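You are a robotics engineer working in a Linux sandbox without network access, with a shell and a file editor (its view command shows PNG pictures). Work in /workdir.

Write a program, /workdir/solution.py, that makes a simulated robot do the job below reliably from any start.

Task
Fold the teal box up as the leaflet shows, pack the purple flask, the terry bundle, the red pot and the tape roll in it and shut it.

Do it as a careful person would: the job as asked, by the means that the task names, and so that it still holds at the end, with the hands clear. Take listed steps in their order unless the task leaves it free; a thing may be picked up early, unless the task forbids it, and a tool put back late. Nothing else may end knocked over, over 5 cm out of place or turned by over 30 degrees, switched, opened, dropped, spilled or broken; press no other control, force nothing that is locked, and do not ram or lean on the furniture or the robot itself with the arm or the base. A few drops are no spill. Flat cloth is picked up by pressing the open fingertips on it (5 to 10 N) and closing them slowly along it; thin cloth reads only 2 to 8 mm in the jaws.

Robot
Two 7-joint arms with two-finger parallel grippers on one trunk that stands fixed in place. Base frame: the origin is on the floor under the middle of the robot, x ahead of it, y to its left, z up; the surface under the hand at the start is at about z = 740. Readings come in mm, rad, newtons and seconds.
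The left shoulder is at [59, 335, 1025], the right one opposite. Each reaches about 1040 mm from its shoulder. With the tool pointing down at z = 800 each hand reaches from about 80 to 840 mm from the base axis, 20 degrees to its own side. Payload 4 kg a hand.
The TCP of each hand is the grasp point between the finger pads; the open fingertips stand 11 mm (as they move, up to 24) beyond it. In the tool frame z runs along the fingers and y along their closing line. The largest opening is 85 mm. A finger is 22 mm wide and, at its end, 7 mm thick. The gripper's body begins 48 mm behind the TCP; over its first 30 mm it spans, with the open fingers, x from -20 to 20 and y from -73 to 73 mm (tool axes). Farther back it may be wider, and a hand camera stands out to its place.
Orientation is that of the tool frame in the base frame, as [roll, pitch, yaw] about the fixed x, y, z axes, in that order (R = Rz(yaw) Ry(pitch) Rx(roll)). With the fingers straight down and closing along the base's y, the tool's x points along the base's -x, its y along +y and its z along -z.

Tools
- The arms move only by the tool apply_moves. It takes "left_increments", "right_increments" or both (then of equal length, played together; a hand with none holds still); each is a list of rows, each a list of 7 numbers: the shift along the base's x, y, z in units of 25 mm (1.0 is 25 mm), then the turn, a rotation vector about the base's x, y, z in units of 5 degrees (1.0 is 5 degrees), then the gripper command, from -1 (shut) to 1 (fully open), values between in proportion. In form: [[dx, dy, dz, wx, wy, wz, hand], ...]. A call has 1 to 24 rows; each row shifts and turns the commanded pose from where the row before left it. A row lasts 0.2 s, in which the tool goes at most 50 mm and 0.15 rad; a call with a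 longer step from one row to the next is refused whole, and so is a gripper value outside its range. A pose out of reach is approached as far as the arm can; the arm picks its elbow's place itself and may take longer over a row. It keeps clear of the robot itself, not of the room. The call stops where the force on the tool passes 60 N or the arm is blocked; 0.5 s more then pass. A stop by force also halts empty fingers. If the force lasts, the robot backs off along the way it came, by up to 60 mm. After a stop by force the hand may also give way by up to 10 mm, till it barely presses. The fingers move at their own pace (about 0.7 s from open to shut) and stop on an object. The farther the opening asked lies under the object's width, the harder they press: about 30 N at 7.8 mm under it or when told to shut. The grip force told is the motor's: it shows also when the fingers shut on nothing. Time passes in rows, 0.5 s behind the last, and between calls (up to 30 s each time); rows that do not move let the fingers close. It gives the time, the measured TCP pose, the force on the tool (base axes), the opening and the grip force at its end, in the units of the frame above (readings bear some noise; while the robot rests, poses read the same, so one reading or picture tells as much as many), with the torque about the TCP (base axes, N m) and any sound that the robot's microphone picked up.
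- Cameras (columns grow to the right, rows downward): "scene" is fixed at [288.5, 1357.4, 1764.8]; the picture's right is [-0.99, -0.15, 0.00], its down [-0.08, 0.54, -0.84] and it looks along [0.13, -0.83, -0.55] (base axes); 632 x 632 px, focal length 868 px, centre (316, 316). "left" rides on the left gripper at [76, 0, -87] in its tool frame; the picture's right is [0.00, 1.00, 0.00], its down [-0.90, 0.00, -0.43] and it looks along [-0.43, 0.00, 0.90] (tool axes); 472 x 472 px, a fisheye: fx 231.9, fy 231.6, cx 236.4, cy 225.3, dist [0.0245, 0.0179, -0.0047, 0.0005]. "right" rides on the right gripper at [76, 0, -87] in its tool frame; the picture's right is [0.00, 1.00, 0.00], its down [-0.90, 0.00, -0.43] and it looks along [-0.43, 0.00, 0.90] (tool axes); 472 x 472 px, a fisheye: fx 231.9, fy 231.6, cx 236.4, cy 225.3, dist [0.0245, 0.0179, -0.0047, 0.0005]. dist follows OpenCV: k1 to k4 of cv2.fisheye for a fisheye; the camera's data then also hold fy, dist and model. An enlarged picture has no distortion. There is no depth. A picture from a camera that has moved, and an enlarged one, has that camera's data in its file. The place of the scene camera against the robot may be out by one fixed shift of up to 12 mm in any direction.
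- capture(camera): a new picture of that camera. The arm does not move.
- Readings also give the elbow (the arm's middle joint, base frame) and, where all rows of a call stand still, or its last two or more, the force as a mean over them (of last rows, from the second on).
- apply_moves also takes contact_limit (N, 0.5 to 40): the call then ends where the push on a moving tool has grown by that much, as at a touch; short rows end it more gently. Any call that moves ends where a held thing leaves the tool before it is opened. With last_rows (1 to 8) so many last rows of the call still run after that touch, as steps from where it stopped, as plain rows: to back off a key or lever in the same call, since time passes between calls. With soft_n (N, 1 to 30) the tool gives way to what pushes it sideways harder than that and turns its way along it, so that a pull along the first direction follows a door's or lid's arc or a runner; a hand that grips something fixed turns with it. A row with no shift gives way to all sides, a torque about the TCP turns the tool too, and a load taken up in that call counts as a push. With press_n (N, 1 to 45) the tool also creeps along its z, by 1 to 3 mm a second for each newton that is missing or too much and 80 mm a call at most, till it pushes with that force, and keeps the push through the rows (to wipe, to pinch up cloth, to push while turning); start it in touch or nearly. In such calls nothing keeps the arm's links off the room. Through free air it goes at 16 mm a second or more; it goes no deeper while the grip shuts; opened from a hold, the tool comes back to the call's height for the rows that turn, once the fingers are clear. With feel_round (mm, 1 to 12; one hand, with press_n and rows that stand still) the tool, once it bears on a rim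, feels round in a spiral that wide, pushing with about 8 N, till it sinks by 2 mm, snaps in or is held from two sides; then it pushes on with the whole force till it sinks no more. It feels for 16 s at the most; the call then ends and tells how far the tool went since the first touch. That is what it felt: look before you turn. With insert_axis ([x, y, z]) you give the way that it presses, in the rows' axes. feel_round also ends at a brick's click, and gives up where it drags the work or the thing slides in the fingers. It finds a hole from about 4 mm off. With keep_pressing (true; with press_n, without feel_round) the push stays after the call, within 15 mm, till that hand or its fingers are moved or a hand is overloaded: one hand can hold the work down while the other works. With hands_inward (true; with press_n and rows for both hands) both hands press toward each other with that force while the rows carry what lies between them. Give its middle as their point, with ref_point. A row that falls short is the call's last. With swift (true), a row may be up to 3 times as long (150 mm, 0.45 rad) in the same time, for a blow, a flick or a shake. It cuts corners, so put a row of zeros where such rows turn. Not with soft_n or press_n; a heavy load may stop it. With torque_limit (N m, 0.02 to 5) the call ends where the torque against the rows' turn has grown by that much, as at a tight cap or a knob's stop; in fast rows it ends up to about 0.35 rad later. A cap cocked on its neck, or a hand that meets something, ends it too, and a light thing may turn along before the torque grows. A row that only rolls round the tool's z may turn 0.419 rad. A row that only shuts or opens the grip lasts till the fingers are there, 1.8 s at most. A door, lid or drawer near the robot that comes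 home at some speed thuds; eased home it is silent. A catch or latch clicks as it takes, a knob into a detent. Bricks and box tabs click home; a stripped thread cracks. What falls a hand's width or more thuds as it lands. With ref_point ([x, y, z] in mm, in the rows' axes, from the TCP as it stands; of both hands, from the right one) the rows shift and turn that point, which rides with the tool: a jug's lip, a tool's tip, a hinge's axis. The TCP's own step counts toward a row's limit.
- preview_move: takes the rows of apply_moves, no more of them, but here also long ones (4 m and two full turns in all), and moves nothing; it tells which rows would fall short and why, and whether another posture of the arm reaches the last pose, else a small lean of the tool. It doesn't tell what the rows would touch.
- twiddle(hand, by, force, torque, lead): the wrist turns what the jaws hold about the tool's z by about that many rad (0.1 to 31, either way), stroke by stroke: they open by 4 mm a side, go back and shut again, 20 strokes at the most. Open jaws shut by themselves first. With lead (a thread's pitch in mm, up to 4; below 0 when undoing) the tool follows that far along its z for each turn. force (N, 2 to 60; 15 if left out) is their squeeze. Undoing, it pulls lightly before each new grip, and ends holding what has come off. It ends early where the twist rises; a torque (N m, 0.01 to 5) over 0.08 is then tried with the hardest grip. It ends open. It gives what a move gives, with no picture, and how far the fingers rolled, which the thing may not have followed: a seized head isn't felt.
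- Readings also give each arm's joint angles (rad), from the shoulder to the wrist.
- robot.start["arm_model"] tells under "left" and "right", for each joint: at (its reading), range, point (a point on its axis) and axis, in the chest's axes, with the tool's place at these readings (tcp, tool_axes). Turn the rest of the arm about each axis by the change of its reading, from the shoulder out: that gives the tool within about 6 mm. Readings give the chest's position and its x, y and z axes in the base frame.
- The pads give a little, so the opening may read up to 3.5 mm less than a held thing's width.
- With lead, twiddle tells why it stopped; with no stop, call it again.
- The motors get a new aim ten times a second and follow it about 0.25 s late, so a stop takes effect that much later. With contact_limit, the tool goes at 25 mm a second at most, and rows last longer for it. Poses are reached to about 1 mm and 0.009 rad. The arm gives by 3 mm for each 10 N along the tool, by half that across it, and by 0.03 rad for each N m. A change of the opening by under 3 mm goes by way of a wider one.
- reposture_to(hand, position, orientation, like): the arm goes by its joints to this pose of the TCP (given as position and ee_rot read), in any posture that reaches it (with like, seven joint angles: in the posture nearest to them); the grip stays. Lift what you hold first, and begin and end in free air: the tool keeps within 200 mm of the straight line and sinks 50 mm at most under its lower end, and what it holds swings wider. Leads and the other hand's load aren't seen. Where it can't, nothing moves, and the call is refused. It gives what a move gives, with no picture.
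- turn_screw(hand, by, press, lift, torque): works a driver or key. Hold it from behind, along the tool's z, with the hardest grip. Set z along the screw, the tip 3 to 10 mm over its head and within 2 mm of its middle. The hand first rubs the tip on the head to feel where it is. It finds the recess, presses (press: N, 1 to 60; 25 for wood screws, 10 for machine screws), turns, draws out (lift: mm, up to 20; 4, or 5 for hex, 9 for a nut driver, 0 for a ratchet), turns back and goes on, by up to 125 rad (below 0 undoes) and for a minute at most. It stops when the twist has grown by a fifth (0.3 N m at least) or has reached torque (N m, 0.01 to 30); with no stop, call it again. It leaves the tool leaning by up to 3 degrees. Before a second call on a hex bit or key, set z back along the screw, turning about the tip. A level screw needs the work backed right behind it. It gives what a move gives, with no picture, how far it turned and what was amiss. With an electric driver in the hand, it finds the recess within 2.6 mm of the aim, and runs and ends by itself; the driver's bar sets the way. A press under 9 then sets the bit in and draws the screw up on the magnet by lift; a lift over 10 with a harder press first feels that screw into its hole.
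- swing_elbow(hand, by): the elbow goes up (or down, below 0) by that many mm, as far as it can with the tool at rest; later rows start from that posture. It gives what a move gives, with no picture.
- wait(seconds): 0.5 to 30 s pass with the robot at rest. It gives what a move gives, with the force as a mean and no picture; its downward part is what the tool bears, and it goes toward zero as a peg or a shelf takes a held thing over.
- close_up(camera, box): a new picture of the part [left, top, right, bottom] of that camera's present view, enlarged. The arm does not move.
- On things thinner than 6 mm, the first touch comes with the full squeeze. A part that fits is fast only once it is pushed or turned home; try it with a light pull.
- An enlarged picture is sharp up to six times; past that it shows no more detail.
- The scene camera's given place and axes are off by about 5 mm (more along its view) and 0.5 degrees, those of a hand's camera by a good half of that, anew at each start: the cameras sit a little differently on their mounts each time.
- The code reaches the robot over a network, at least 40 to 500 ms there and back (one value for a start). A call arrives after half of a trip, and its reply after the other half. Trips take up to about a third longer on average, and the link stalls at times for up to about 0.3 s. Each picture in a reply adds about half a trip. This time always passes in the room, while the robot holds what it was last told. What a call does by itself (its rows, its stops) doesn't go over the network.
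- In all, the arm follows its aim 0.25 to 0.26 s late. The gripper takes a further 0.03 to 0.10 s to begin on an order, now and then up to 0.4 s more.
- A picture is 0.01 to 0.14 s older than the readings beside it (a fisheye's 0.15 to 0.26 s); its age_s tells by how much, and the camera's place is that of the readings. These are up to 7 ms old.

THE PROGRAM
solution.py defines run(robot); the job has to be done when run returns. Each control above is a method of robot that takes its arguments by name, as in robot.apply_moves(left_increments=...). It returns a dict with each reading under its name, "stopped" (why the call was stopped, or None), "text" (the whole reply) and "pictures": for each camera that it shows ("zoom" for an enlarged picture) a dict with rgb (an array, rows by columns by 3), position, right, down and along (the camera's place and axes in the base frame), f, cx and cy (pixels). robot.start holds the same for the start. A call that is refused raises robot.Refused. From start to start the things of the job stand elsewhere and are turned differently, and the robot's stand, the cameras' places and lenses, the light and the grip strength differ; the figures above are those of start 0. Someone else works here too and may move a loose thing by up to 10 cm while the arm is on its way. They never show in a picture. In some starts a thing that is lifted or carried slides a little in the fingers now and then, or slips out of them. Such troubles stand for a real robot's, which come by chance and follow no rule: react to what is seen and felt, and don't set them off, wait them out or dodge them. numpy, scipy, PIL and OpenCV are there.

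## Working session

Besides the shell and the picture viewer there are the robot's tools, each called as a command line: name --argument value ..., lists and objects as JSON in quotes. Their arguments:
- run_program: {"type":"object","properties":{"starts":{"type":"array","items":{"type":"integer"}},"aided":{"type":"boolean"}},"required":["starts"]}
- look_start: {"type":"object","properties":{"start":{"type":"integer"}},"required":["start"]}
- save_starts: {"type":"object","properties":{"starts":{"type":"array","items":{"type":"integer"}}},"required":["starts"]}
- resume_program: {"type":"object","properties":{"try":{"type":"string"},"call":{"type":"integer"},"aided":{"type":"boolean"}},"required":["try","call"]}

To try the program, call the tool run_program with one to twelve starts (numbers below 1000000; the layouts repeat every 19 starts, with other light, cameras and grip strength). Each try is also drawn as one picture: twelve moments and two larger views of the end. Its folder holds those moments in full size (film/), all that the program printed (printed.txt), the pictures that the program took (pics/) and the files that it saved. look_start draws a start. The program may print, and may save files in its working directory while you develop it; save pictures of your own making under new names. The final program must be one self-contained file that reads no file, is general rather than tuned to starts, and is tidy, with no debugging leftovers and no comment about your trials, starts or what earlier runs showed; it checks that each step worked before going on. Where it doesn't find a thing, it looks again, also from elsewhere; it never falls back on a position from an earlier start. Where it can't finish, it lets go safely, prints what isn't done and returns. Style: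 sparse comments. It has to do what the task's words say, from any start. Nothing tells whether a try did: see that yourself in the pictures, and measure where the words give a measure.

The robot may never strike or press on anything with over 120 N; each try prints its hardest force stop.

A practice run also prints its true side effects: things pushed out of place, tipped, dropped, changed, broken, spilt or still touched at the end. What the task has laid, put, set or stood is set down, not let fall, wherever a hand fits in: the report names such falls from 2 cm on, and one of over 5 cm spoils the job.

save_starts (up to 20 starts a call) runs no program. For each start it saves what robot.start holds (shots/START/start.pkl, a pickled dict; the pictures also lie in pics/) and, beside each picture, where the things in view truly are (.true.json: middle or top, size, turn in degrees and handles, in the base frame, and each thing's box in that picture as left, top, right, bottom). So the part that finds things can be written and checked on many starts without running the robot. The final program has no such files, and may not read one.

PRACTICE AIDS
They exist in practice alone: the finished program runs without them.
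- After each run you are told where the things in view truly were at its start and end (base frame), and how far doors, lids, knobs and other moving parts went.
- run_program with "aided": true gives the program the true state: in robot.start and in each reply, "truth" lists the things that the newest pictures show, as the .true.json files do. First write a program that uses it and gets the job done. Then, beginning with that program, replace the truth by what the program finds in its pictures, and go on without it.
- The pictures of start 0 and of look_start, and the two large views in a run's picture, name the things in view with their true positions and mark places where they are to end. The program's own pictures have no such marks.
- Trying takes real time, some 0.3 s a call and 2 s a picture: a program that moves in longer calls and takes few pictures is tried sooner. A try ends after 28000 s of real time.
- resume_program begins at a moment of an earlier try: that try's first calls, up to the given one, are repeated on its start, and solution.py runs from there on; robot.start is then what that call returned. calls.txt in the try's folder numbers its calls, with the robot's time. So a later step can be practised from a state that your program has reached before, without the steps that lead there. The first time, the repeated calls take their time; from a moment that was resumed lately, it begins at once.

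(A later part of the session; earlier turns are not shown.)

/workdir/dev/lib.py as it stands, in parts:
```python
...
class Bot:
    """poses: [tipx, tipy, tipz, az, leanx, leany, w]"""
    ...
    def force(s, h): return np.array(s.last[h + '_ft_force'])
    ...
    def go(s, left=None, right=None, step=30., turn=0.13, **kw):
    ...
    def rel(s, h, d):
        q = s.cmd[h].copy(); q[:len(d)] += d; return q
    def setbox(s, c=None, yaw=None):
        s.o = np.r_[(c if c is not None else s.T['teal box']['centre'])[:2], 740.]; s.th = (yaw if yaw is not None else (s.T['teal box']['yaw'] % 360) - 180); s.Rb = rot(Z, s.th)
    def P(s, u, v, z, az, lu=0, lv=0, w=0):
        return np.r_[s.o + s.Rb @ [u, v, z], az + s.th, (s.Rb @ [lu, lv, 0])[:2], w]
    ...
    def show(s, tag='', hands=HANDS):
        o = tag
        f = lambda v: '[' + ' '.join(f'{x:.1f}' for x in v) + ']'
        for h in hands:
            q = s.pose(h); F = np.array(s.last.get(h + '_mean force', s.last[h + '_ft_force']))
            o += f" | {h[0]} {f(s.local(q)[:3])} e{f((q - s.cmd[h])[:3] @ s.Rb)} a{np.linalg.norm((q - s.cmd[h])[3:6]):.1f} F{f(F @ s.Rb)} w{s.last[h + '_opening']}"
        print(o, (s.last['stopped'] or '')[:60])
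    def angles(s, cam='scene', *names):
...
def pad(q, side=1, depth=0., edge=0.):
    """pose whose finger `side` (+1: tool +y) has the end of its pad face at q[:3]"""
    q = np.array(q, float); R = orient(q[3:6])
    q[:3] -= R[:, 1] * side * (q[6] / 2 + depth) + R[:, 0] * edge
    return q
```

run_program --starts '[18]' --aided true

```text
start 18: the program ran to its end; ended at 58 s after 38 calls; force stops 0; side effects: kit box is still touched; picture: runs/006_start18/film.png
truly, at the start (base frame, mm): teal box middle [533.0, -150.0, 741.0], turned -179.0 degrees; purple flask middle [364.0, 53.0, 753.0], turned 164.0 degrees; teal box inside top [533.0, -152.0, 743.0], turned -179.0 degrees; terry bundle middle [497.0, 179.0, 754.0], turned 96.0 degrees; red pot middle [682.0, 116.0, 752.0], turned 55.0 degrees; tape roll middle [600.0, 145.0, 749.0], turned 68.0 degrees; teal box right side middle [424.0, -153.0, 741.0], turned to 0.0 degrees (shut 90.0, open 0.0); teal box back wall middle [536.0, -265.0, 741.0], turned to -0.0 degrees (shut 90.0, open 0.0); teal box front wall middle [530.0, -35.0, 741.0], turned to -0.0 degrees (shut 90.0, open 0.0); teal box left side middle [643.0, -147.0, 741.0], turned to 0.0 degrees (shut 90.0, open 0.0); teal box right back ear middle [427.0, -267.0, 741.0], turned to 0.0 degrees (shut 90.0, open 0.0); teal box wall top middle [530.0, -6.0, 741.0], turned to -0.0 degrees (shut 90.0, open 0.0); teal box right front ear middle [421.0, -38.0, 741.0], turned to -0.0 degrees (shut 90.0, open 0.0); teal box left back ear middle [646.0, -261.0, 741.0], turned to 0.0 degrees (shut 90.0, open 0.0); teal box left front ear middle [640.0, -32.0, 741.0], turned to -0.0 degrees (shut 90.0, open 0.0); teal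 box inner wall middle [529.0, 22.0, 741.0], turned to -0.0 degrees (shut 90.0, open 0.0)
truly, at the end (base frame, mm): teal box middle [539.0, -151.0, 741.0], turned -179.0 degrees; purple flask middle [364.0, 53.0, 753.0], turned 164.0 degrees; teal box inside top [539.0, -152.0, 743.0], turned -179.0 degrees; terry bundle middle [497.0, 179.0, 754.0], turned 96.0 degrees; red pot middle [682.0, 116.0, 752.0], turned 55.0 degrees; tape roll middle [600.0, 145.0, 749.0], turned 68.0 degrees; teal box front wall middle [537.0, -36.0, 742.0], turned to 0.0 degrees (shut 90.0, open 0.0); teal box right side middle [429.0, -153.0, 741.0], turned to -0.0 degrees (shut 90.0, open 0.0); teal box wall top middle [536.0, -7.0, 742.0], turned to -0.0 degrees (shut 90.0, open 0.0); teal box right back ear middle [432.0, -267.0, 742.0], turned to 0.0 degrees (shut 90.0, open 0.0); teal box left front ear middle [646.0, -34.0, 742.0], turned to 0.0 degrees (shut 90.0, open 0.0); teal box inner wall middle [536.0, 21.0, 742.0], turned to -0.0 degrees (shut 90.0, open 0.0); teal box left side middle [649.0, -149.0, 742.0], turned to 0.0 degrees (shut 90.0, open 0.0); teal box right front ear middle [427.0, -38.0, 742.0], turned to 0.0 degrees (shut 90.0, open 0.0); teal box back wall middle [541.0, -265.0, 741.0], turned to -0.0 degrees (shut 90.0, open 0.0); teal box right lid wing middle [444.0, -380.0, 741.0], turned to 0.0 degrees (shut 90.0, open 0.0)
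truly, parts that move: teal box right side turns from 90 (shut) to 0 (open) degrees: 0 at the start, 0 to 0 on the way, -0 at the end; teal box back wall turns from 90 (shut) to 0 (open) degrees: -0 at the start, -0 to -0 on the way, -0 at the end; teal box front wall turns from 90 (shut) to 0 (open) degrees: -0 at the start, -0 to -0 on the way, 0 at the end; teal box left side turns from 90 (shut) to 0 (open) degrees: 0 at the start, 0 to 0 on the way, 0 at the end; teal box right back ear turns from 90 (shut) to 0 (open) degrees: 0 at the start, 0 to 0 on the way, 0 at the end; teal box wall top turns from 90 (shut) to 0 (open) degrees: -0 at the start, -0 to -0 on the way, -0 at the end; teal box right front ear turns from 90 (shut) to 0 (open) degrees: -0 at the start, -0 to -0 on the way, 0 at the end; teal box left back ear turns from 90 (shut) to 0 (open) degrees: 0 at the start, 0 to 0 on the way, -0 at the end
press | l [40.8 69.3 5.2] e[0.3 -0.3 3.8] a0.1 F[-1.9 1.5 5.6] w0.0 | r [-99.6 -99.6 199.7] e[0.4 0.4 -0.3] a0.2 F[-0.1 0.0 0.1] w0.4 
inner0
touchR | r [-98.1 -50.0 2.1] e[0.0 0.0 0.0] a0.0 F[-0.4 -0.1 0.8] w85.3 stopped in row 5 (right hand): the force on the tool changed
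edge | r [-88.5 -50.1 3.7] e[0.0 0.0 0.0] a0.0 F[-0.0 -0.8 -0.4] w85.3 stopped in row 12 (right hand): the force on the tool change
in | r [-87.4 -49.6 2.6] e[0.4 0.5 -1.1] a0.2 F[-0.2 -0.0 0.0] w85.3 
lift | r [-87.5 -49.6 5.8] e[0.0 0.5 -0.9] a0.2 F[0.4 -0.2 -0.0] w85.3 
lift | r [-86.9 -50.1 9.2] e[-0.1 -0.0 -0.5] a0.2 F[-0.1 -0.1 0.3] w85.3 
lift | r [-85.8 -49.4 12.9] e[-0.1 0.7 0.2] a0.2 F[-0.2 -0.4 -0.1] w85.3 
      | box [ 5. -1.  1.] 0.0 0
      | box [ 5. -1.  1.] 0.0 0
inner12
touchR | r [-98.8 -50.1 9.4] e[0.0 0.0 0.0] a0.0 F[0.1 0.7 0.7] w85.3 stopped in row 5 (right hand): the force on the tool changed
edge | r [-87.7 -50.5 9.8] e[-0.9 -0.4 0.2] a0.2 F[-0.3 -0.4 -0.3] w85.3 
in | r [-86.3 -50.0 9.8] e[-0.2 0.2 0.2] a0.0 F[-0.4 -0.0 0.4] w85.3 
lift | r [-86.5 -50.3 12.2] e[-0.7 -0.2 -0.4] a0.2 F[-0.3 0.0 0.1] w85.3 
lift | r [-85.5 -50.6 15.4] e[-0.4 -0.4 -0.2] a0.2 F[-0.0 -0.2 0.3] w85.3 
lift | r [-84.2 -50.1 18.3] e[-0.2 0.1 -0.3] a0.2 F[-0.1 0.2 -0.2] w85.3 
      | box [ 6. -1.  2.] 0.0 0
      | box [ 6. -1.  2.] 0.0 0
outer
touchR | r [-148.5 -49.7 0.0] e[0.0 0.0 0.0] a0.0 F[0.7 1.0 0.5] w0.0 stopped in row 4 (right hand): the force on the tool changed
edge | r [-135.7 -49.9 0.5] e[0.8 -0.2 0.3] a0.0 F[-0.1 -0.3 0.8] w0.0 
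in | r [-135.6 -49.7 0.6] e[0.2 -0.0 0.4] a0.0 F[0.2 -0.2 -0.0] w0.0 
lift | r [-134.5 -50.5 3.8] e[1.0 -0.8 0.6] a0.0 F[-0.1 -0.1 -0.0] w0.0 
lift | r [-134.9 -50.4 6.8] e[-0.1 -0.7 0.6] a0.0 F[-0.1 0.2 0.0] w0.0 
lift | r [-133.6 -50.0 9.6] e[0.1 -0.4 0.4] a0.0 F[0.2 -0.1 0.2] w0.0 
      | box [ 6. -1.  1.] 0.0 0
      | box [ 6. -1.  1.] 0.0 0
```

```bash
cd /workdir && cat > dev/e1.py <<'E'
def run(robot):
    b = Bot(robot); b.setbox(); P = b.P
    L = lambda z: P(60, 20, z, 90, 5, 10)
    b.go(left=P(0, 250, 200, 90, 0, 15), right=P(-100, -100, 200, -90))
    b.go(left=[L(150), L(10)])
    b.go(left=L(-5), step=2, contact_limit=5)
    for i in range(3):
        b.go(left=[b.rel('left', [0, 0, -3.5])] * 3); b.show('press', ['left'])
    b.angles('right')
    for name, R in (('inner8', lambda u, z: pad(P(u, -30, z, -90, -8, 0, 60))),):
        print(name)
        b.go(right=[R(-139, 40), R(-139, 6)])
        b.go(right=R(-139, -5), step=2, contact_limit=3); b.show('touchR')
        for i in range(9):
            b.go(right=[b.rel('right', b.Rb @ [1, 0, 0])] * 3); b.show('in')
            if b.force('right')[0] < -4: break
        b.angles('right')
        for i in range(4):
            b.go(right=[b.rel('right', b.Rb @ [.3 + .4 * i, 0, 3])] * 3); b.show('lift')
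        b.angles('right')
E
cat dev/lib.py dev/e1.py > solution.py
```

```text
(no output)
```

run_program --starts '[18]' --aided true

```text
start 18: the program ran to its end; ended at 39 s after 25 calls; force stops 0; side effects: kit box is still touched; picture: runs/007_start18/film.png
truly, at the start (base frame, mm): teal box middle [533.0, -150.0, 741.0], turned -179.0 degrees; purple flask middle [364.0, 53.0, 753.0], turned 164.0 degrees; teal box inside top [533.0, -152.0, 743.0], turned -179.0 degrees; terry bundle middle [497.0, 179.0, 754.0], turned 96.0 degrees; red pot middle [682.0, 116.0, 752.0], turned 55.0 degrees; tape roll middle [600.0, 145.0, 749.0], turned 68.0 degrees; teal box right side middle [424.0, -153.0, 741.0], turned to 0.0 degrees (shut 90.0, open 0.0); teal box back wall middle [536.0, -265.0, 741.0], turned to -0.0 degrees (shut 90.0, open 0.0); teal box front wall middle [530.0, -35.0, 741.0], turned to -0.0 degrees (shut 90.0, open 0.0); teal box left side middle [643.0, -147.0, 741.0], turned to 0.0 degrees (shut 90.0, open 0.0); teal box right back ear middle [427.0, -267.0, 741.0], turned to 0.0 degrees (shut 90.0, open 0.0); teal box wall top middle [530.0, -6.0, 741.0], turned to -0.0 degrees (shut 90.0, open 0.0); teal box right front ear middle [421.0, -38.0, 741.0], turned to -0.0 degrees (shut 90.0, open 0.0); teal box left back ear middle [646.0, -261.0, 741.0], turned to 0.0 degrees (shut 90.0, open 0.0); teal box left front ear middle [640.0, -32.0, 741.0], turned to -0.0 degrees (shut 90.0, open 0.0); teal box inner wall middle [529.0, 22.0, 741.0], turned to -0.0 degrees (shut 90.0, open 0.0)
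truly, at the end (base frame, mm): teal box middle [535.0, -151.0, 742.0], turned -178.0 degrees; purple flask middle [364.0, 53.0, 753.0], turned 164.0 degrees; teal box inside top [535.0, -152.0, 743.0], turned -178.0 degrees; terry bundle middle [497.0, 179.0, 754.0], turned 96.0 degrees; red pot middle [682.0, 116.0, 752.0], turned 55.0 degrees; tape roll middle [600.0, 145.0, 749.0], turned 68.0 degrees; teal box right side middle [425.0, -154.0, 742.0], turned to -0.0 degrees (shut 90.0, open 0.0); teal box left side middle [644.0, -148.0, 742.0], turned to 0.0 degrees (shut 90.0, open 0.0); teal box right back ear middle [428.0, -268.0, 742.0], turned to 0.0 degrees (shut 90.0, open 0.0); teal box left front ear middle [641.0, -33.0, 742.0], turned to 0.0 degrees (shut 90.0, open 0.0); teal box front wall middle [532.0, -36.0, 742.0], turned to 0.0 degrees (shut 90.0, open 0.0); teal box back wall middle [538.0, -265.0, 742.0], turned to 0.0 degrees (shut 90.0, open 0.0); teal box wall top middle [531.0, -7.0, 742.0], turned to -0.0 degrees (shut 90.0, open 0.0); teal box right front ear middle [422.0, -39.0, 742.0], turned to 0.0 degrees (shut 90.0, open 0.0); teal box left back ear middle [647.0, -262.0, 742.0], turned to 0.0 degrees (shut 90.0, open 0.0); teal box inner wall middle [530.0, 21.0, 742.0], turned to -0.0 degrees (shut 90.0, open 0.0)
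truly, parts that move: teal box right side turns from 90 (shut) to 0 (open) degrees: 0 at the start, 0 to 0 on the way, -0 at the end; teal box back wall turns from 90 (shut) to 0 (open) degrees: -0 at the start, -0 to -0 on the way, 0 at the end; teal box front wall turns from 90 (shut) to 0 (open) degrees: -0 at the start, -0 to -0 on the way, 0 at the end; teal box left side turns from 90 (shut) to 0 (open) degrees: 0 at the start, 0 to 0 on the way, 0 at the end; teal box right back ear turns from 90 (shut) to 0 (open) degrees: 0 at the start, 0 to 0 on the way, 0 at the end; teal box wall top turns from 90 (shut) to 0 (open) degrees: -0 at the start, -0 to -0 on the way, -0 at the end; teal box right front ear turns from 90 (shut) to 0 (open) degrees: -0 at the start, -0 to -0 on the way, 0 at the end; teal box left back ear turns from 90 (shut) to 0 (open) degrees: 0 at the start, 0 to 0 on the way, 0 at the end
press | l [60.2 19.6 4.3] e[0.0 -0.1 3.3] a0.2 F[-1.6 0.9 4.0] w0.0 
press | l [60.4 19.5 4.1] e[0.2 -0.3 6.6] a0.2 F[-2.6 2.1 7.9] w0.0 
press | l [60.4 19.5 4.0] e[0.3 -0.2 10.0] a0.3 F[-3.2 3.9 12.9] w0.0 
      | box [ 1. -0.  1.] 0.0 0
inner8
touchR | l [60.2 19.5 4.5] e[0.1 -0.2 10.5] a0.0 F[-0.8 0.7 1.2] w0.0 | r [-108.2 -29.5 4.7] e[0.0 0.0 0.0] a0.0 F[0.6 0.9 -0.2] w61.0 stopped in row 5 (right hand): the force on the tool changed
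in | l [60.3 19.5 4.5] e[0.2 -0.2 10.5] a0.0 F[-0.5 0.5 1.5] w0.0 | r [-107.2 -30.0 4.6] e[-0.0 -0.5 -0.1] a0.0 F[0.2 -0.2 0.2] w61.0 
in | l [60.3 19.5 4.5] e[0.2 -0.2 10.5] a0.0 F[-0.6 0.4 1.3] w0.0 | r [-106.3 -30.5 4.4] e[-0.1 -1.0 -0.3] a0.0 F[0.0 -0.1 0.0] w61.0 
in | l [60.3 19.5 4.5] e[0.2 -0.2 10.5] a0.0 F[-0.8 0.4 1.3] w0.0 | r [-106.1 -29.5 4.6] e[-0.9 -0.0 -0.1] a0.0 F[-0.1 0.0 0.0] w61.0 
in | l [60.3 19.5 4.5] e[0.2 -0.2 10.5] a0.0 F[-0.8 0.5 1.4] w0.0 | r [-105.4 -29.8 4.4] e[-1.2 -0.3 -0.3] a0.0 F[0.0 -0.2 -0.0] w61.0 
in | l [60.3 19.5 4.5] e[0.2 -0.2 10.5] a0.0 F[-0.5 0.4 1.1] w0.0 | r [-103.6 -30.2 4.5] e[-0.4 -0.7 -0.2] a0.0 F[-0.3 -0.0 0.0] w61.0 
in | l [60.4 19.4 4.5] e[0.3 -0.3 10.5] a0.0 F[-0.1 0.5 1.5] w0.0 | r [-103.1 -30.5 5.5] e[-0.9 -1.0 0.8] a0.0 F[-0.4 -0.1 0.1] w61.0 
in | l [60.5 19.4 4.5] e[0.3 -0.4 10.5] a0.2 F[0.3 0.1 1.3] w0.0 | r [-102.4 -30.6 5.6] e[-1.2 -1.2 0.9] a0.3 F[-1.5 0.7 2.5] w61.1 
in | l [60.6 19.5 4.5] e[0.4 -0.3 10.5] a0.2 F[0.4 -0.0 1.2] w0.0 | r [-101.3 -30.7 6.1] e[-1.2 -1.2 1.4] a0.4 F[-3.0 -0.0 4.4] w61.8 
in | l [60.5 19.4 4.5] e[0.3 -0.4 10.5] a0.2 F[0.7 0.1 1.0] w0.0 | r [-100.4 -31.0 6.3] e[-1.2 -1.5 1.6] a0.3 F[-2.7 0.6 4.3] w61.8 
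      | box [ 2. -1.  1.] 1.0 0
lift | l [60.5 19.4 4.5] e[0.3 -0.3 10.5] a0.1 F[-0.1 0.2 1.4] w0.0 | r [-99.0 -30.3 7.3] e[-0.1 -0.9 -0.4] a0.0 F[0.2 0.0 0.3] w61.0 
lift | l [60.4 19.4 4.5] e[0.3 -0.3 10.5] a0.0 F[0.2 0.3 1.6] w0.0 | r [-98.1 -31.0 11.0] e[0.1 -1.5 0.3] a0.0 F[0.0 -0.0 0.1] w61.0 
lift | l [60.4 19.4 4.5] e[0.3 -0.3 10.5] a0.0 F[0.1 -0.0 1.5] w0.0 | r [-97.2 -30.6 14.2] e[-0.1 -1.1 0.5] a0.0 F[-0.1 -0.0 -0.0] w61.0 
lift | l [60.4 19.4 4.5] e[0.3 -0.4 10.5] a0.1 F[0.3 0.0 1.5] w0.0 | r [-96.0 -30.5 16.6] e[-0.4 -1.0 -0.1] a0.0 F[0.2 -0.3 0.1] w61.0 
      | box [ 2. -1.  2.] 1.0 0
```

```bash
cd /workdir && cat > dev/e1.py <<'E'
def run(robot):
    b = Bot(robot); b.setbox(); P = b.P
    L = lambda z: P(60, 30, z, 90, 3, 8)
    b.go(left=P(0, 250, 200, 90, 0, 15), right=P(-100, -100, 200, -90))
    b.go(left=[L(150), L(10)])
    b.go(left=L(-5), step=2, contact_limit=5)
    b.go(left=[b.cmd['left']] * 8, press_n=25, keep_pressing=True); b.show('press', ['left'])
    for name, R in (('inner3', lambda u, z: pad(P(u, -40, z, -90, -3.5, 0, 85))),):
        print(name)
        b.go(right=[R(-139, 40), R(-139, 6)])
        b.go(right=R(-139, -5), step=2, contact_limit=3); b.show('touchR')
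        b.go(right=[b.rel('right', [0, 0, -2])] * 3); b.show('down')
        for i in range(7):
            b.go(right=[b.rel('right', b.Rb @ [1.5, 0, 0])] * 3); b.show('in')
            if b.force('right')[0] < -8: break
        b.angles('right')
        for i in range(5):
            b.go(right=[b.rel('right', b.Rb @ [.3 * i, 0, 3])] * 3); b.show('lift')
        b.angles('right')
E
cat dev/lib.py dev/e1.py > solution.py
```

```text
(no output)
```

run_program --starts '[18]' --aided true

```text
start 18: the program ran to its end; ended at 37 s after 22 calls; force stops 0; side effects: kit box is still touched; picture: runs/008_start18/film.png
truly, at the start (base frame, mm): teal box middle [533.0, -150.0, 741.0], turned -179.0 degrees; purple flask middle [364.0, 53.0, 753.0], turned 164.0 degrees; teal box inside top [533.0, -152.0, 743.0], turned -179.0 degrees; terry bundle middle [497.0, 179.0, 754.0], turned 96.0 degrees; red pot middle [682.0, 116.0, 752.0], turned 55.0 degrees; tape roll middle [600.0, 145.0, 749.0], turned 68.0 degrees; teal box right side middle [424.0, -153.0, 741.0], turned to 0.0 degrees (shut 90.0, open 0.0); teal box back wall middle [536.0, -265.0, 741.0], turned to -0.0 degrees (shut 90.0, open 0.0); teal box front wall middle [530.0, -35.0, 741.0], turned to -0.0 degrees (shut 90.0, open 0.0); teal box left side middle [643.0, -147.0, 741.0], turned to 0.0 degrees (shut 90.0, open 0.0); teal box right back ear middle [427.0, -267.0, 741.0], turned to 0.0 degrees (shut 90.0, open 0.0); teal box wall top middle [530.0, -6.0, 741.0], turned to -0.0 degrees (shut 90.0, open 0.0); teal box right front ear middle [421.0, -38.0, 741.0], turned to -0.0 degrees (shut 90.0, open 0.0); teal box left back ear middle [646.0, -261.0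, 741.0], turned to 0.0 degrees (shut 90.0, open 0.0); teal box left front ear middle [640.0, -32.0, 741.0], turned to -0.0 degrees (shut 90.0, open 0.0); teal box inner wall middle [529.0, 22.0, 741.0], turned to -0.0 degrees (shut 90.0, open 0.0)
truly, at the end (base frame, mm): teal box middle [537.0, -153.0, 741.0], turned -178.0 degrees; purple flask middle [364.0, 53.0, 753.0], turned 164.0 degrees; teal box inside top [537.0, -155.0, 743.0], turned -178.0 degrees; terry bundle middle [497.0, 179.0, 754.0], turned 96.0 degrees; red pot middle [682.0, 116.0, 752.0], turned 55.0 degrees; tape roll middle [600.0, 145.0, 749.0], turned 68.0 degrees; teal box right side middle [427.0, -157.0, 742.0], turned to 0.2 degrees (shut 90.0, open 0.0); teal box left side middle [646.0, -150.0, 742.0], turned to 0.1 degrees (shut 90.0, open 0.0); teal box right back ear middle [431.0, -271.0, 742.0], turned to 0.0 degrees (shut 90.0, open 0.0); teal box left front ear middle [643.0, -35.0, 742.0], turned to 0.0 degrees (shut 90.0, open 0.0); teal box front wall middle [533.0, -39.0, 742.0], turned to 0.0 degrees (shut 90.0, open 0.0); teal box back wall middle [540.0, -268.0, 741.0], turned to 0.0 degrees (shut 90.0, open 0.0); teal box wall top middle [532.0, -10.0, 742.0], turned to -0.0 degrees (shut 90.0, open 0.0); teal box right front ear middle [424.0, -42.0, 742.0], turned to 0.0 degrees (shut 90.0, open 0.0); teal box inner wall middle [531.0, 19.0, 742.0], turned to -0.0 degrees (shut 90.0, open 0.0); teal box left back ear middle [650.0, -264.0, 742.0], turned to 0.0 degrees (shut 90.0, open 0.0)
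truly, parts that move: teal box right side turns from 90 (shut) to 0 (open) degrees: 0 at the start, 0 to 6.5 on the way, 0.2 at the end; teal box back wall turns from 90 (shut) to 0 (open) degrees: -0 at the start, -0 to -0 on the way, 0 at the end; teal box front wall turns from 90 (shut) to 0 (open) degrees: -0 at the start, -0 to -0 on the way, 0 at the end; teal box left side turns from 90 (shut) to 0 (open) degrees: 0 at the start, 0 to 0.1 on the way, 0.1 at the end; teal box right back ear turns from 90 (shut) to 0 (open) degrees: 0 at the start, 0 to 0 on the way, 0 at the end; teal box wall top turns from 90 (shut) to 0 (open) degrees: -0 at the start, -0 to -0 on the way, -0 at the end; teal box right front ear turns from 90 (shut) to 0 (open) degrees: -0 at the start, -0 to -0 on the way, 0 at the end; teal box left back ear turns from 90 (shut) to 0 (open) degrees: 0 at the start, 0 to 0 on the way, 0 at the end
press | l [61.5 27.9 3.5] e[1.6 -1.7 -0.5] a0.6 F[-4.8 6.2 19.5] w0.0 
inner3
touchR | l [61.7 27.6 3.5] e[1.8 -2.0 -0.5] a0.5 F[-5.1 7.5 24.4] w0.0 | r [-96.5 -39.9 2.6] e[0.0 0.0 0.0] a0.0 F[-0.7 0.8 0.8] w84.8 stopped in row 6 (right hand): the force on the tool changed
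down | l [61.8 27.5 3.5] e[1.9 -2.1 -0.5] a0.5 F[-5.6 7.3 24.1] w0.0 | r [-96.1 -39.9 2.2] e[0.5 0.0 1.6] a0.2 F[-0.9 0.1 3.5] w85.0 
in | l [61.8 27.5 3.5] e[1.9 -2.1 -0.5] a0.5 F[-4.9 7.6 23.6] w0.0 | r [-95.9 -40.1 1.9] e[-0.9 -0.1 1.3] a0.5 F[-2.1 -0.5 4.7] w85.0 
in | l [61.9 27.4 3.5] e[2.0 -2.2 -0.5] a0.6 F[-5.0 7.3 23.9] w0.0 | r [-95.1 -39.7 1.9] e[-1.6 0.3 1.3] a0.6 F[-3.0 -0.8 5.1] w85.0 
in | l [61.8 27.3 3.6] e[1.9 -2.3 -0.4] a0.6 F[-4.9 6.8 23.9] w0.0 | r [-93.5 -39.7 1.9] e[-1.5 0.2 1.3] a0.5 F[-2.1 -0.2 3.8] w85.0 
in | l [61.9 27.3 3.6] e[2.0 -2.3 -0.4] a0.6 F[-5.1 7.1 23.7] w0.0 | r [-91.9 -39.7 2.1] e[-1.4 0.2 1.5] a0.3 F[-1.4 0.3 3.0] w85.0 
in | l [62.0 27.2 3.6] e[2.1 -2.4 -0.4] a0.6 F[-4.7 6.6 24.0] w0.0 | r [-89.6 -39.3 2.3] e[-0.6 0.7 1.7] a0.3 F[-2.1 -0.6 2.6] w85.0 
in | l [62.1 27.1 3.6] e[2.2 -2.5 -0.4] a0.6 F[-4.4 6.3 23.6] w0.0 | r [-89.4 -39.3 2.2] e[-1.9 0.7 1.6] a0.5 F[-3.3 -0.1 3.3] w85.0 
in | l [62.2 26.9 3.6] e[2.3 -2.7 -0.4] a0.7 F[-4.1 6.4 23.6] w0.0 | r [-89.1 -39.5 2.0] e[-3.1 0.5 1.4] a0.6 F[-5.3 0.5 4.0] w85.0 
      | box [ 3. -2.  1.] 0.0 0
lift | l [62.9 26.5 3.5] e[3.1 -3.1 -0.5] a0.8 F[-3.3 5.7 23.6] w0.0 | r [-88.3 -41.0 2.1] e[-2.3 -1.1 -1.5] a0.4 F[-4.4 -0.6 0.3] w85.0 
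lift | l [63.1 26.5 3.5] e[3.2 -3.1 -0.5] a0.9 F[-2.8 5.6 24.1] w0.0 | r [-87.9 -40.9 5.3] e[-2.2 -1.0 -1.3] a0.3 F[-4.2 -1.2 -0.9] w85.0 
lift | l [63.2 26.4 3.5] e[3.3 -3.2 -0.5] a0.9 F[-3.0 5.3 23.7] w0.0 | r [-87.7 -41.2 8.1] e[-2.6 -1.3 -1.5] a0.3 F[-3.3 -1.0 -1.4] w85.0 
lift | l [63.3 26.3 3.5] e[3.4 -3.3 -0.5] a0.9 F[-2.6 5.3 24.0] w0.0 | r [-84.2 -40.8 12.7] e[-0.0 -0.8 0.1] a0.1 F[0.1 0.4 0.2] w84.8 
lift | l [63.4 26.3 3.5] e[3.5 -3.3 -0.5] a0.9 F[-2.7 5.0 23.9] w0.0 | r [-82.4 -40.5 15.2] e[0.6 -0.6 -0.4] a0.1 F[0.2 0.3 0.0] w84.8 
      | box [ 4. -3.  1.] 1.0 0
```

```bash
cd /workdir && cat > dev/e1.py <<'E'
def run(robot):
    b = Bot(robot); b.setbox(); P = b.P
    L = lambda z: P(60, -10, z, 90, 14, 0)
    R = lambda u, z: pad(P(u, -10, z, -90, -4, 0, 85))
    b.go(left=P(0, 250, 200, 90, 0, 15), right=P(-100, -100, 200, -90))
    R = lambda u, z, w=30, l=-8: pad(P(u, -20, z, -90, l, 0, w))
    b.go(left=[L(150), L(10)], right=R(-139, 60))
    b.go(left=L(-5), step=2, contact_limit=5)
    b.go(left=[b.cmd['left']] * 8, press_n=25, keep_pressing=True); b.show('press', ['left'])
    b.go(right=[R(-139, 40), R(-139, 6)])
    b.go(right=R(-139, -5), step=2, contact_limit=3); b.show('touchR')
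    b.go(right=[R(-139, -2.5), R(-134, -2.5), R(-127, -2.5)] + [R(-127, -2.5)] * 2, step=3); b.show('in')
    arc = lambda a, r: R(-84 - r * np.cos(np.radians(a)), r * np.sin(np.radians(a)) - .5)
    for a in (0, 10, 20, 30, 45):
        b.go(right=[arc(a, 44)] * 3, step=3); b.show(f'arc{a}'); b.angles('right')
    def push(a, r=38):
        t = np.radians(a); return R(-84 - r * np.cos(t) - 1.5 * np.sin(t), 1.5 + r * np.sin(t) - 1.5 * np.cos(t))
    for a, back in ((60, 20), (90, 40), (120, 60), (140, 70)):
        for c in np.arange(max(back, 50), a + 1, 10): b.go(right=push(c))
        b.go(right=[push(a)] * 3); b.show(f'push{a}'); b.angles('right')
        b.go(right=[push(c) for c in np.arange(a, 89, -10)] + [R(-84 - 50, 30)] * 2); b.angles('right')
        robot.wait(seconds=5); b.angles('right')
E
cat dev/lib.py dev/e1.py > solution.py
```

```text
(no output)
```

run_program --starts '[18]' --aided true

```text
start 18: the program ran to its end; ended at 86 s after 64 calls; force stops 0; side effects: none; picture: runs/009_start18/film.png
truly, at the start (base frame, mm): teal box middle [533.0, -150.0, 741.0], turned -179.0 degrees; purple flask middle [364.0, 53.0, 753.0], turned 164.0 degrees; teal box inside top [533.0, -152.0, 743.0], turned -179.0 degrees; terry bundle middle [497.0, 179.0, 754.0], turned 96.0 degrees; red pot middle [682.0, 116.0, 752.0], turned 55.0 degrees; tape roll middle [600.0, 145.0, 749.0], turned 68.0 degrees; teal box right side middle [424.0, -153.0, 741.0], turned to 0.0 degrees (shut 90.0, open 0.0); teal box back wall middle [536.0, -265.0, 741.0], turned to -0.0 degrees (shut 90.0, open 0.0); teal box front wall middle [530.0, -35.0, 741.0], turned to -0.0 degrees (shut 90.0, open 0.0); teal box left side middle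 [643.0, -147.0, 741.0], turned to 0.0 degrees (shut 90.0, open 0.0); teal box right back ear middle [427.0, -267.0, 741.0], turned to 0.0 degrees (shut 90.0, open 0.0); teal box wall top middle [530.0, -6.0, 741.0], turned to -0.0 degrees (shut 90.0, open 0.0); teal box right front ear middle [421.0, -38.0, 741.0], turned to -0.0 degrees (shut 90.0, open 0.0); teal box left back ear middle [646.0, -261.0, 741.0], turned to 0.0 degrees (shut 90.0, open 0.0); teal box left front ear middle [640.0, -32.0, 741.0], turned to -0.0 degrees (shut 90.0, open 0.0); teal box inner wall middle [529.0, 22.0, 741.0], turned to -0.0 degrees (shut 90.0, open 0.0)
truly, at the end (base frame, mm): teal box middle [540.0, -151.0, 742.0], turned -179.0 degrees; purple flask middle [364.0, 53.0, 753.0], turned 164.0 degrees; teal box inside top [540.0, -153.0, 743.0], turned -179.0 degrees; terry bundle middle [497.0, 179.0, 754.0], turned 96.0 degrees; red pot middle [682.0, 116.0, 752.0], turned 55.0 degrees; tape roll middle [600.0, 145.0, 749.0], turned 68.0 degrees; teal box right side middle [430.0, -153.0, 742.0], turned to -0.0 degrees (shut 90.0, open 0.0); teal box right back ear middle [432.0, -267.0, 742.0], turned to 0.0 degrees (shut 90.0, open 0.0); teal box front wall middle [537.0, -36.0, 742.0], turned to 0.0 degrees (shut 90.0, open 0.0); teal box left side middle [649.0, -149.0, 742.0], turned to 0.0 degrees (shut 90.0, open 0.0); teal box left front ear middle [647.0, -34.0, 742.0], turned to 0.0 degrees (shut 90.0, open 0.0); teal box wall top middle [537.0, -7.0, 742.0], turned to -0.0 degrees (shut 90.0, open 0.0); teal box right front ear middle [428.0, -38.0, 742.0], turned to 0.0 degrees (shut 90.0, open 0.0); teal box inner wall middle [536.0, 21.0, 742.0], turned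 to -0.0 degrees (shut 90.0, open 0.0); teal box back wall middle [542.0, -266.0, 742.0], turned to -0.0 degrees (shut 90.0, open 0.0); teal box left back ear middle [651.0, -263.0, 742.0], turned to 0.0 degrees (shut 90.0, open 0.0)
truly, parts that move: teal box right side turns from 90 (shut) to 0 (open) degrees: 0 at the start, 0 to 0 on the way, -0 at the end; teal box back wall turns from 90 (shut) to 0 (open) degrees: -0 at the start, -0 to -0 on the way, -0 at the end; teal box front wall turns from 90 (shut) to 0 (open) degrees: -0 at the start, -0 to -0 on the way, 0 at the end; teal box left side turns from 90 (shut) to 0 (open) degrees: 0 at the start, 0 to 0 on the way, 0 at the end; teal box right back ear turns from 90 (shut) to 0 (open) degrees: 0 at the start, 0 to 0 on the way, 0 at the end; teal box wall top turns from 90 (shut) to 0 (open) degrees: -0 at the start, -0 to -0 on the way, -0 at the end; teal box right front ear turns from 90 (shut) to 0 (open) degrees: -0 at the start, -0 to -0 on the way, 0 at the end; teal box left back ear turns from 90 (shut) to 0 (open) degrees: 0 at the start, 0 to 0 on the way, 0 at the end
he arm can: row 8 (row 8: joint 4 at its end (1 is at the shoulder); short by 11.0 mm and 0.017 rad)']
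  !! ['left hand out of reach, approached as far as the arm can: row 15 (row 15: joint 4 at its end (1 is at the shoulder); short by 3.0 mm and 0.017 rad)']
press | l [37.1 41.3 87.7] e[-8.8 -2.3 -46.7] a0.1 F[0.5 -0.1 -0.9] w0.0 
touchR | l [34.6 40.1 72.9] e[-11.3 -3.5 -61.5] a0.1 F[0.6 0.6 0.5] w0.0 | r [-123.0 -20.5 2.5] e[0.0 0.0 0.0] a0.0 F[0.3 0.3 0.0] w30.4 stopped in row 5 (right hand): the force on the tool changed
in | l [34.5 40.2 73.0] e[-11.4 -3.4 -61.4] a0.1 F[-0.3 -0.0 -0.1] w0.0 | r [-114.8 -20.3 2.3] e[-2.7 -0.3 2.7] a0.5 F[-3.2 0.5 6.5] w31.1 
arc0 | l [34.6 40.1 72.9] e[-11.3 -3.5 -61.5] a0.1 F[0.1 0.1 0.1] w0.0 | r [-112.9 -21.1 2.5] e[0.2 -1.1 0.9] a0.3 F[-0.3 0.2 0.9] w30.3 
      | box [ 7. -1.  2.] 0.0 0
arc10 | l [34.6 40.1 72.8] e[-11.3 -3.5 -61.6] a0.1 F[0.1 -0.1 -0.1] w0.0 | r [-111.7 -20.5 8.8] e[0.8 -0.5 -0.4] a0.3 F[-0.2 -0.2 0.1] w30.3 
      | box [ 7. -1.  2.] 0.0 0
arc20 | l [34.6 40.1 72.9] e[-11.3 -3.5 -61.5] a0.1 F[0.0 -0.3 -0.0] w0.0 | r [-110.1 -20.6 16.8] e[0.4 -0.6 0.2] a0.3 F[0.2 -0.1 0.2] w30.3 
      | box [ 7. -1.  2.] 0.0 0
arc30 | l [34.6 40.1 72.9] e[-11.3 -3.5 -61.5] a0.1 F[-0.3 -0.0 0.1] w0.0 | r [-106.8 -20.1 23.8] e[0.5 -0.1 0.2] a0.3 F[-0.0 0.2 0.2] w30.3 
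      | box [ 7. -1.  2.] 0.0 0
arc45 | l [34.6 40.1 72.9] e[-11.3 -3.5 -61.5] a0.1 F[0.1 -0.3 -0.1] w0.0 | r [-99.7 -20.7 32.5] e[0.6 -0.7 -0.2] a0.3 F[-0.1 0.3 0.1] w30.3 
      | box [ 7. -1.  2.] 0.0 0
push60 | l [34.6 40.1 72.9] e[-11.3 -3.5 -61.5] a0.1 F[-0.1 -0.2 -0.1] w0.0 | r [-89.2 -21.2 35.4] e[0.2 -1.2 -0.3] a0.3 F[0.1 -0.1 -0.1] w30.3 
      | box [ 7. -1.  2.] 0.0 0
      | box [ 7. -1.  2.] 0.0 0
      | box [ 7. -1.  2.] 0.0 0
push90 | l [34.5 40.1 72.9] e[-11.4 -3.5 -61.5] a0.1 F[0.0 0.1 -0.3] w0.0 | r [-70.4 -20.9 41.2] e[0.2 -0.9 -0.4] a0.3 F[0.1 0.1 -0.1] w30.3 
      | box [ 7. -1.  2.] 0.0 0
      | box [ 7. -1.  2.] 0.0 0
      | box [ 7. -1.  2.] 0.0 0
push120 | l [34.6 40.1 72.8] e[-11.3 -3.5 -61.6] a0.1 F[0.1 -0.1 -0.3] w0.0 | r [-51.3 -21.6 36.6] e[0.2 -1.6 -0.6] a0.3 F[-0.0 -0.1 0.0] w30.3 
      | box [ 7. -1.  2.] 0.0 0
      | box [ 7. -1.  2.] 0.0 0
      | box [ 7. -1.  2.] 0.0 0
push140 | l [34.5 40.1 72.8] e[-11.4 -3.5 -61.6] a0.1 F[-0.1 0.2 -0.3] w0.0 | r [-40.6 -20.4 28.1] e[0.4 -0.4 -1.1] a0.3 F[-0.2 0.0 -0.4] w30.3 
      | box [ 7. -1.  2.] 0.0 0
      | box [ 7. -1.  2.] 0.0 0
      | box [ 7. -1.  2.] 0.0 0
```

```bash
cd /workdir && python3 - <<'E'
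s=open('dev/e1.py').read()
s=s.replace("L = lambda z: P(60, -10, z, 90, 14, 0)","L = lambda z: P(62, 10, z, 90, 3, 18)")
s=s.replace("press_n=25, keep_pressing=True)","press_n=30, keep_pressing=True, insert_axis=[-.2, 0.1, -1])")
s=s.replace("b.show('in')","b.show('in')\n    if b.force('right')[0] > -4: return")
s=s.replace("b.show(f'arc{a}'); b.angles('right')","b.show(f'arc{a}', ['right']); b.angles('right')").replace("b.show(f'push{a}')","b.show(f'push{a}', ['right'])")
s=s.replace("R(-127, -2.5)","R(-125, -2.5)").replace("arc(a, 44)","arc(a, 42)")
open('dev/e1.py','w').write(s)
E
cat dev/lib.py dev/e1.py > solution.py
```

```text
(no output)
```

run_program --starts '[2]' --aided true

```text
start 2: the program ran to its end; ended at 84 s after 64 calls; force stops 0; side effects: kit box is still touched; picture: runs/010_start2/film.png
truly, at the start (base frame, mm): teal box middle [505.0, -83.0, 741.0], turned -179.0 degrees; purple flask middle [478.0, 158.0, 753.0], turned -169.0 degrees; teal box inside top [505.0, -85.0, 743.0], turned -179.0 degrees; terry bundle middle [628.0, 272.0, 754.0], turned 25.0 degrees; red pot middle [348.0, 116.0, 752.0], turned -64.0 degrees; tape roll middle [466.0, 253.0, 749.0], turned 114.0 degrees; teal box inner wall middle [500.0, 89.0, 741.0], turned to -0.0 degrees (shut 90.0, open 0.0); teal box right side middle [395.0, -86.0, 741.0], turned to 0.0 degrees (shut 90.0, open 0.0); teal box right back ear middle [398.0, -200.0, 741.0], turned to 0.0 degrees (shut 90.0, open 0.0); teal box back wall middle [508.0, -198.0, 741.0], turned to -0.0 degrees (shut 90.0, open 0.0); teal box wall top middle [501.0, 61.0, 741.0], turned to -0.0 degrees (shut 90.0, open 0.0); teal box front wall middle [502.0, 32.0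, 741.0], turned to -0.0 degrees (shut 90.0, open 0.0); teal box right front ear middle [392.0, 29.0, 741.0], turned to -0.0 degrees (shut 90.0, open 0.0); teal box left side middle [614.0, -80.0, 741.0], turned to 0.0 degrees (shut 90.0, open 0.0); teal box right lid wing middle [411.0, -313.0, 741.0], turned to 0.0 degrees (shut 90.0, open 0.0); teal box left front ear middle [611.0, 35.0, 741.0], turned to -0.0 degrees (shut 90.0, open 0.0)
truly, at the end (base frame, mm): teal box middle [507.0, -85.0, 741.0], turned -178.0 degrees; purple flask middle [478.0, 158.0, 753.0], turned -169.0 degrees; teal box inside top [507.0, -86.0, 743.0], turned -178.0 degrees; terry bundle middle [628.0, 272.0, 754.0], turned 25.0 degrees; red pot middle [348.0, 116.0, 752.0], turned -64.0 degrees; tape roll middle [466.0, 253.0, 749.0], turned 114.0 degrees; teal box left side middle [617.0, -80.0, 742.0], turned to 0.1 degrees (shut 90.0, open 0.0); teal box right side middle [397.0, -89.0, 742.0], turned to 0.1 degrees (shut 90.0, open 0.0); teal box left front ear middle [612.0, 34.0, 742.0], turned to 0.0 degrees (shut 90.0, open 0.0); teal box right back ear middle [402.0, -203.0, 742.0], turned to 0.1 degrees (shut 90.0, open 0.0); teal box front wall middle [503.0, 30.0, 742.0], turned to 0.0 degrees (shut 90.0, open 0.0); teal box left back ear middle [621.0, -195.0, 742.0], turned to 0.1 degrees (shut 90.0, open 0.0); teal box right front ear middle [393.0, 26.0, 742.0], turned to 0.0 degrees (shut 90.0, open 0.0); teal box wall top middle [502.0, 59.0, 742.0], turned to -0.0 degrees (shut 90.0, open 0.0); teal box back wall middle [511.0, -199.0, 741.0], turned to 0.1 degrees (shut 90.0, open 0.0); teal box inner wall middle [501.0, 87.0, 742.0], turned to -0.0 degrees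 (shut 90.0, open 0.0)
truly, parts that move: teal box inner wall turns from 90 (shut) to 0 (open) degrees: -0 at the start, -0 to -0 on the way, -0 at the end; teal box right side turns from 90 (shut) to 0 (open) degrees: 0 at the start, 0 to 12.7 on the way, 0.1 at the end; teal box right back ear turns from 90 (shut) to 0 (open) degrees: 0 at the start, 0 to 0.1 on the way, 0.1 at the end; teal box back wall turns from 90 (shut) to 0 (open) degrees: -0 at the start, -0 to 0.1 on the way, 0.1 at the end; teal box wall top turns from 90 (shut) to 0 (open) degrees: -0 at the start, -0 to -0 on the way, -0 at the end; teal box front wall turns from 90 (shut) to 0 (open) degrees: -0 at the start, -0 to -0 on the way, 0 at the end; teal box right front ear turns from 90 (shut) to 0 (open) degrees: -0 at the start, -0 to -0 on the way, 0 at the end; teal box left side turns from 90 (shut) to 0 (open) degrees: 0 at the start, 0 to 0.1 on the way, 0.1 at the end
press | l [61.6 9.7 5.5] e[-0.1 0.1 -0.7] a1.0 F[-2.7 3.6 24.0] w0.0 
touchR | l [61.6 9.7 5.5] e[-0.1 0.1 -0.6] a1.1 F[-4.1 4.8 32.0] w0.0 | r [-124.6 -19.5 2.7] e[0.0 0.0 0.0] a0.0 F[-0.5 -0.1 0.2] w30.3 stopped in row 5 (right hand): the force on the tool changed
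in | l [61.7 9.7 5.5] e[0.0 0.1 -0.6] a1.1 F[-3.3 4.4 31.4] w0.0 | r [-118.1 -20.2 2.0] e[-8.0 -0.2 2.4] a1.1 F[-12.4 0.3 9.6] w32.2 
arc0 | r [-118.1 -20.4 2.0] e[-6.9 -0.4 0.4] a1.0 F[-11.4 0.6 5.7] w32.2 
      | box [0. 0. 1.] 0.0 0
arc10 | r [-117.0 -22.0 6.5] e[-6.5 -2.0 -2.4] a0.8 F[-7.9 -0.6 -0.8] w31.1 
     Rside=5 | box [ 1. -1.  1.] 1.0 0
arc20 | r [-115.4 -22.4 13.3] e[-6.8 -2.4 -2.6] a0.9 F[-8.5 -0.8 -2.0] w31.9 
     Rside=13 | box [ 2. -1.  1.] 1.0 0
arc30 | r [-105.5 -20.3 22.7] e[-0.0 -0.3 0.1] a0.1 F[-0.1 0.4 0.1] w30.4 
      | box [ 2. -1.  1.] 1.0 0
arc45 | r [-98.8 -20.1 31.4] e[0.0 -0.1 0.1] a0.1 F[-0.2 0.3 0.0] w30.4 
      | box [ 2. -1.  1.] 1.0 0
push60 | r [-89.0 -21.1 35.3] e[0.4 -1.1 -0.5] a0.1 F[0.0 0.2 -0.1] w30.4 
      | box [ 2. -1.  1.] 1.0 0
      | box [ 2. -1.  1.] 1.0 0
      | box [ 2. -1.  1.] 1.0 0
push90 | r [-70.2 -20.9 41.3] e[0.4 -0.9 -0.3] a0.1 F[-0.1 -0.1 -0.3] w30.4 
      | box [ 2. -1.  1.] 1.0 0
      | box [ 2. -1.  1.] 1.0 0
      | box [ 2. -1.  1.] 1.0 0
push120 | r [-51.1 -20.6 36.4] e[0.3 -0.6 -0.9] a0.1 F[0.0 -0.2 0.0] w30.4 
      | box [ 2. -1.  1.] 1.0 0
      | box [ 2. -1.  1.] 1.0 0
      | box [ 2. -1.  1.] 1.0 0
push140 | r [-40.3 -20.5 29.4] e[0.7 -0.5 0.2] a0.1 F[0.1 -0.0 0.1] w30.4 
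      | box [ 2. -2.  1.] 1.0 0
      | box [ 2. -2.  1.] 1.0 0
      | box [ 2. -2.  1.] 1.0 0
```

```bash
cd /workdir && cat > dev/e1.py <<'E'
def run(robot):
    b = Bot(robot); b.setbox(); P = b.P
    L = lambda z: P(55, 20, z, 90, 3, 20)
    b.go(left=P(0, 250, 200, 90, 0, 15), right=P(-100, -100, 200, -90))
    R = lambda u, z, l=0: pad(P(u, -10, z, -90, l, -8, 0), 1, -7, 11)
    b.go(left=[L(150), L(10)], right=R(-139, 60))
    b.go(left=L(-5), step=2, contact_limit=5)
    b.go(left=[b.cmd['left']] * 8, press_n=38, keep_pressing=True, insert_axis=[-.25, 0.15, -1]); b.show('press', ['left'])
    b.go(right=[R(-139, 40), R(-139, 6)])
    b.go(right=R(-139, -5), step=2, contact_limit=3); b.show('touchR')
    b.go(right=[R(-139, -2.5), R(-134, -2.5), R(-122, -2.5)] + [R(-122, -2.5)] * 2, step=3); b.show('in')
    if b.force('right')[0] > -4: return
    arc = lambda a, r: R(-84 - r * np.cos(np.radians(a)), r * np.sin(np.radians(a)) - .5)
    for a in (0, 10, 20, 30, 40, 50):
        b.go(right=[arc(a, 37)] * 3, step=3); b.show(f'arc{a}', ['right']); b.angles('right')
        if b.force('right')[0] > -1: return
    b.go(right=[R(-145, 30)] * 3, step=10); b.angles('right')
    robot.wait(seconds=5); b.angles('right')
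E
cat dev/lib.py dev/e1.py > solution.py
```

```text
(no output)
```

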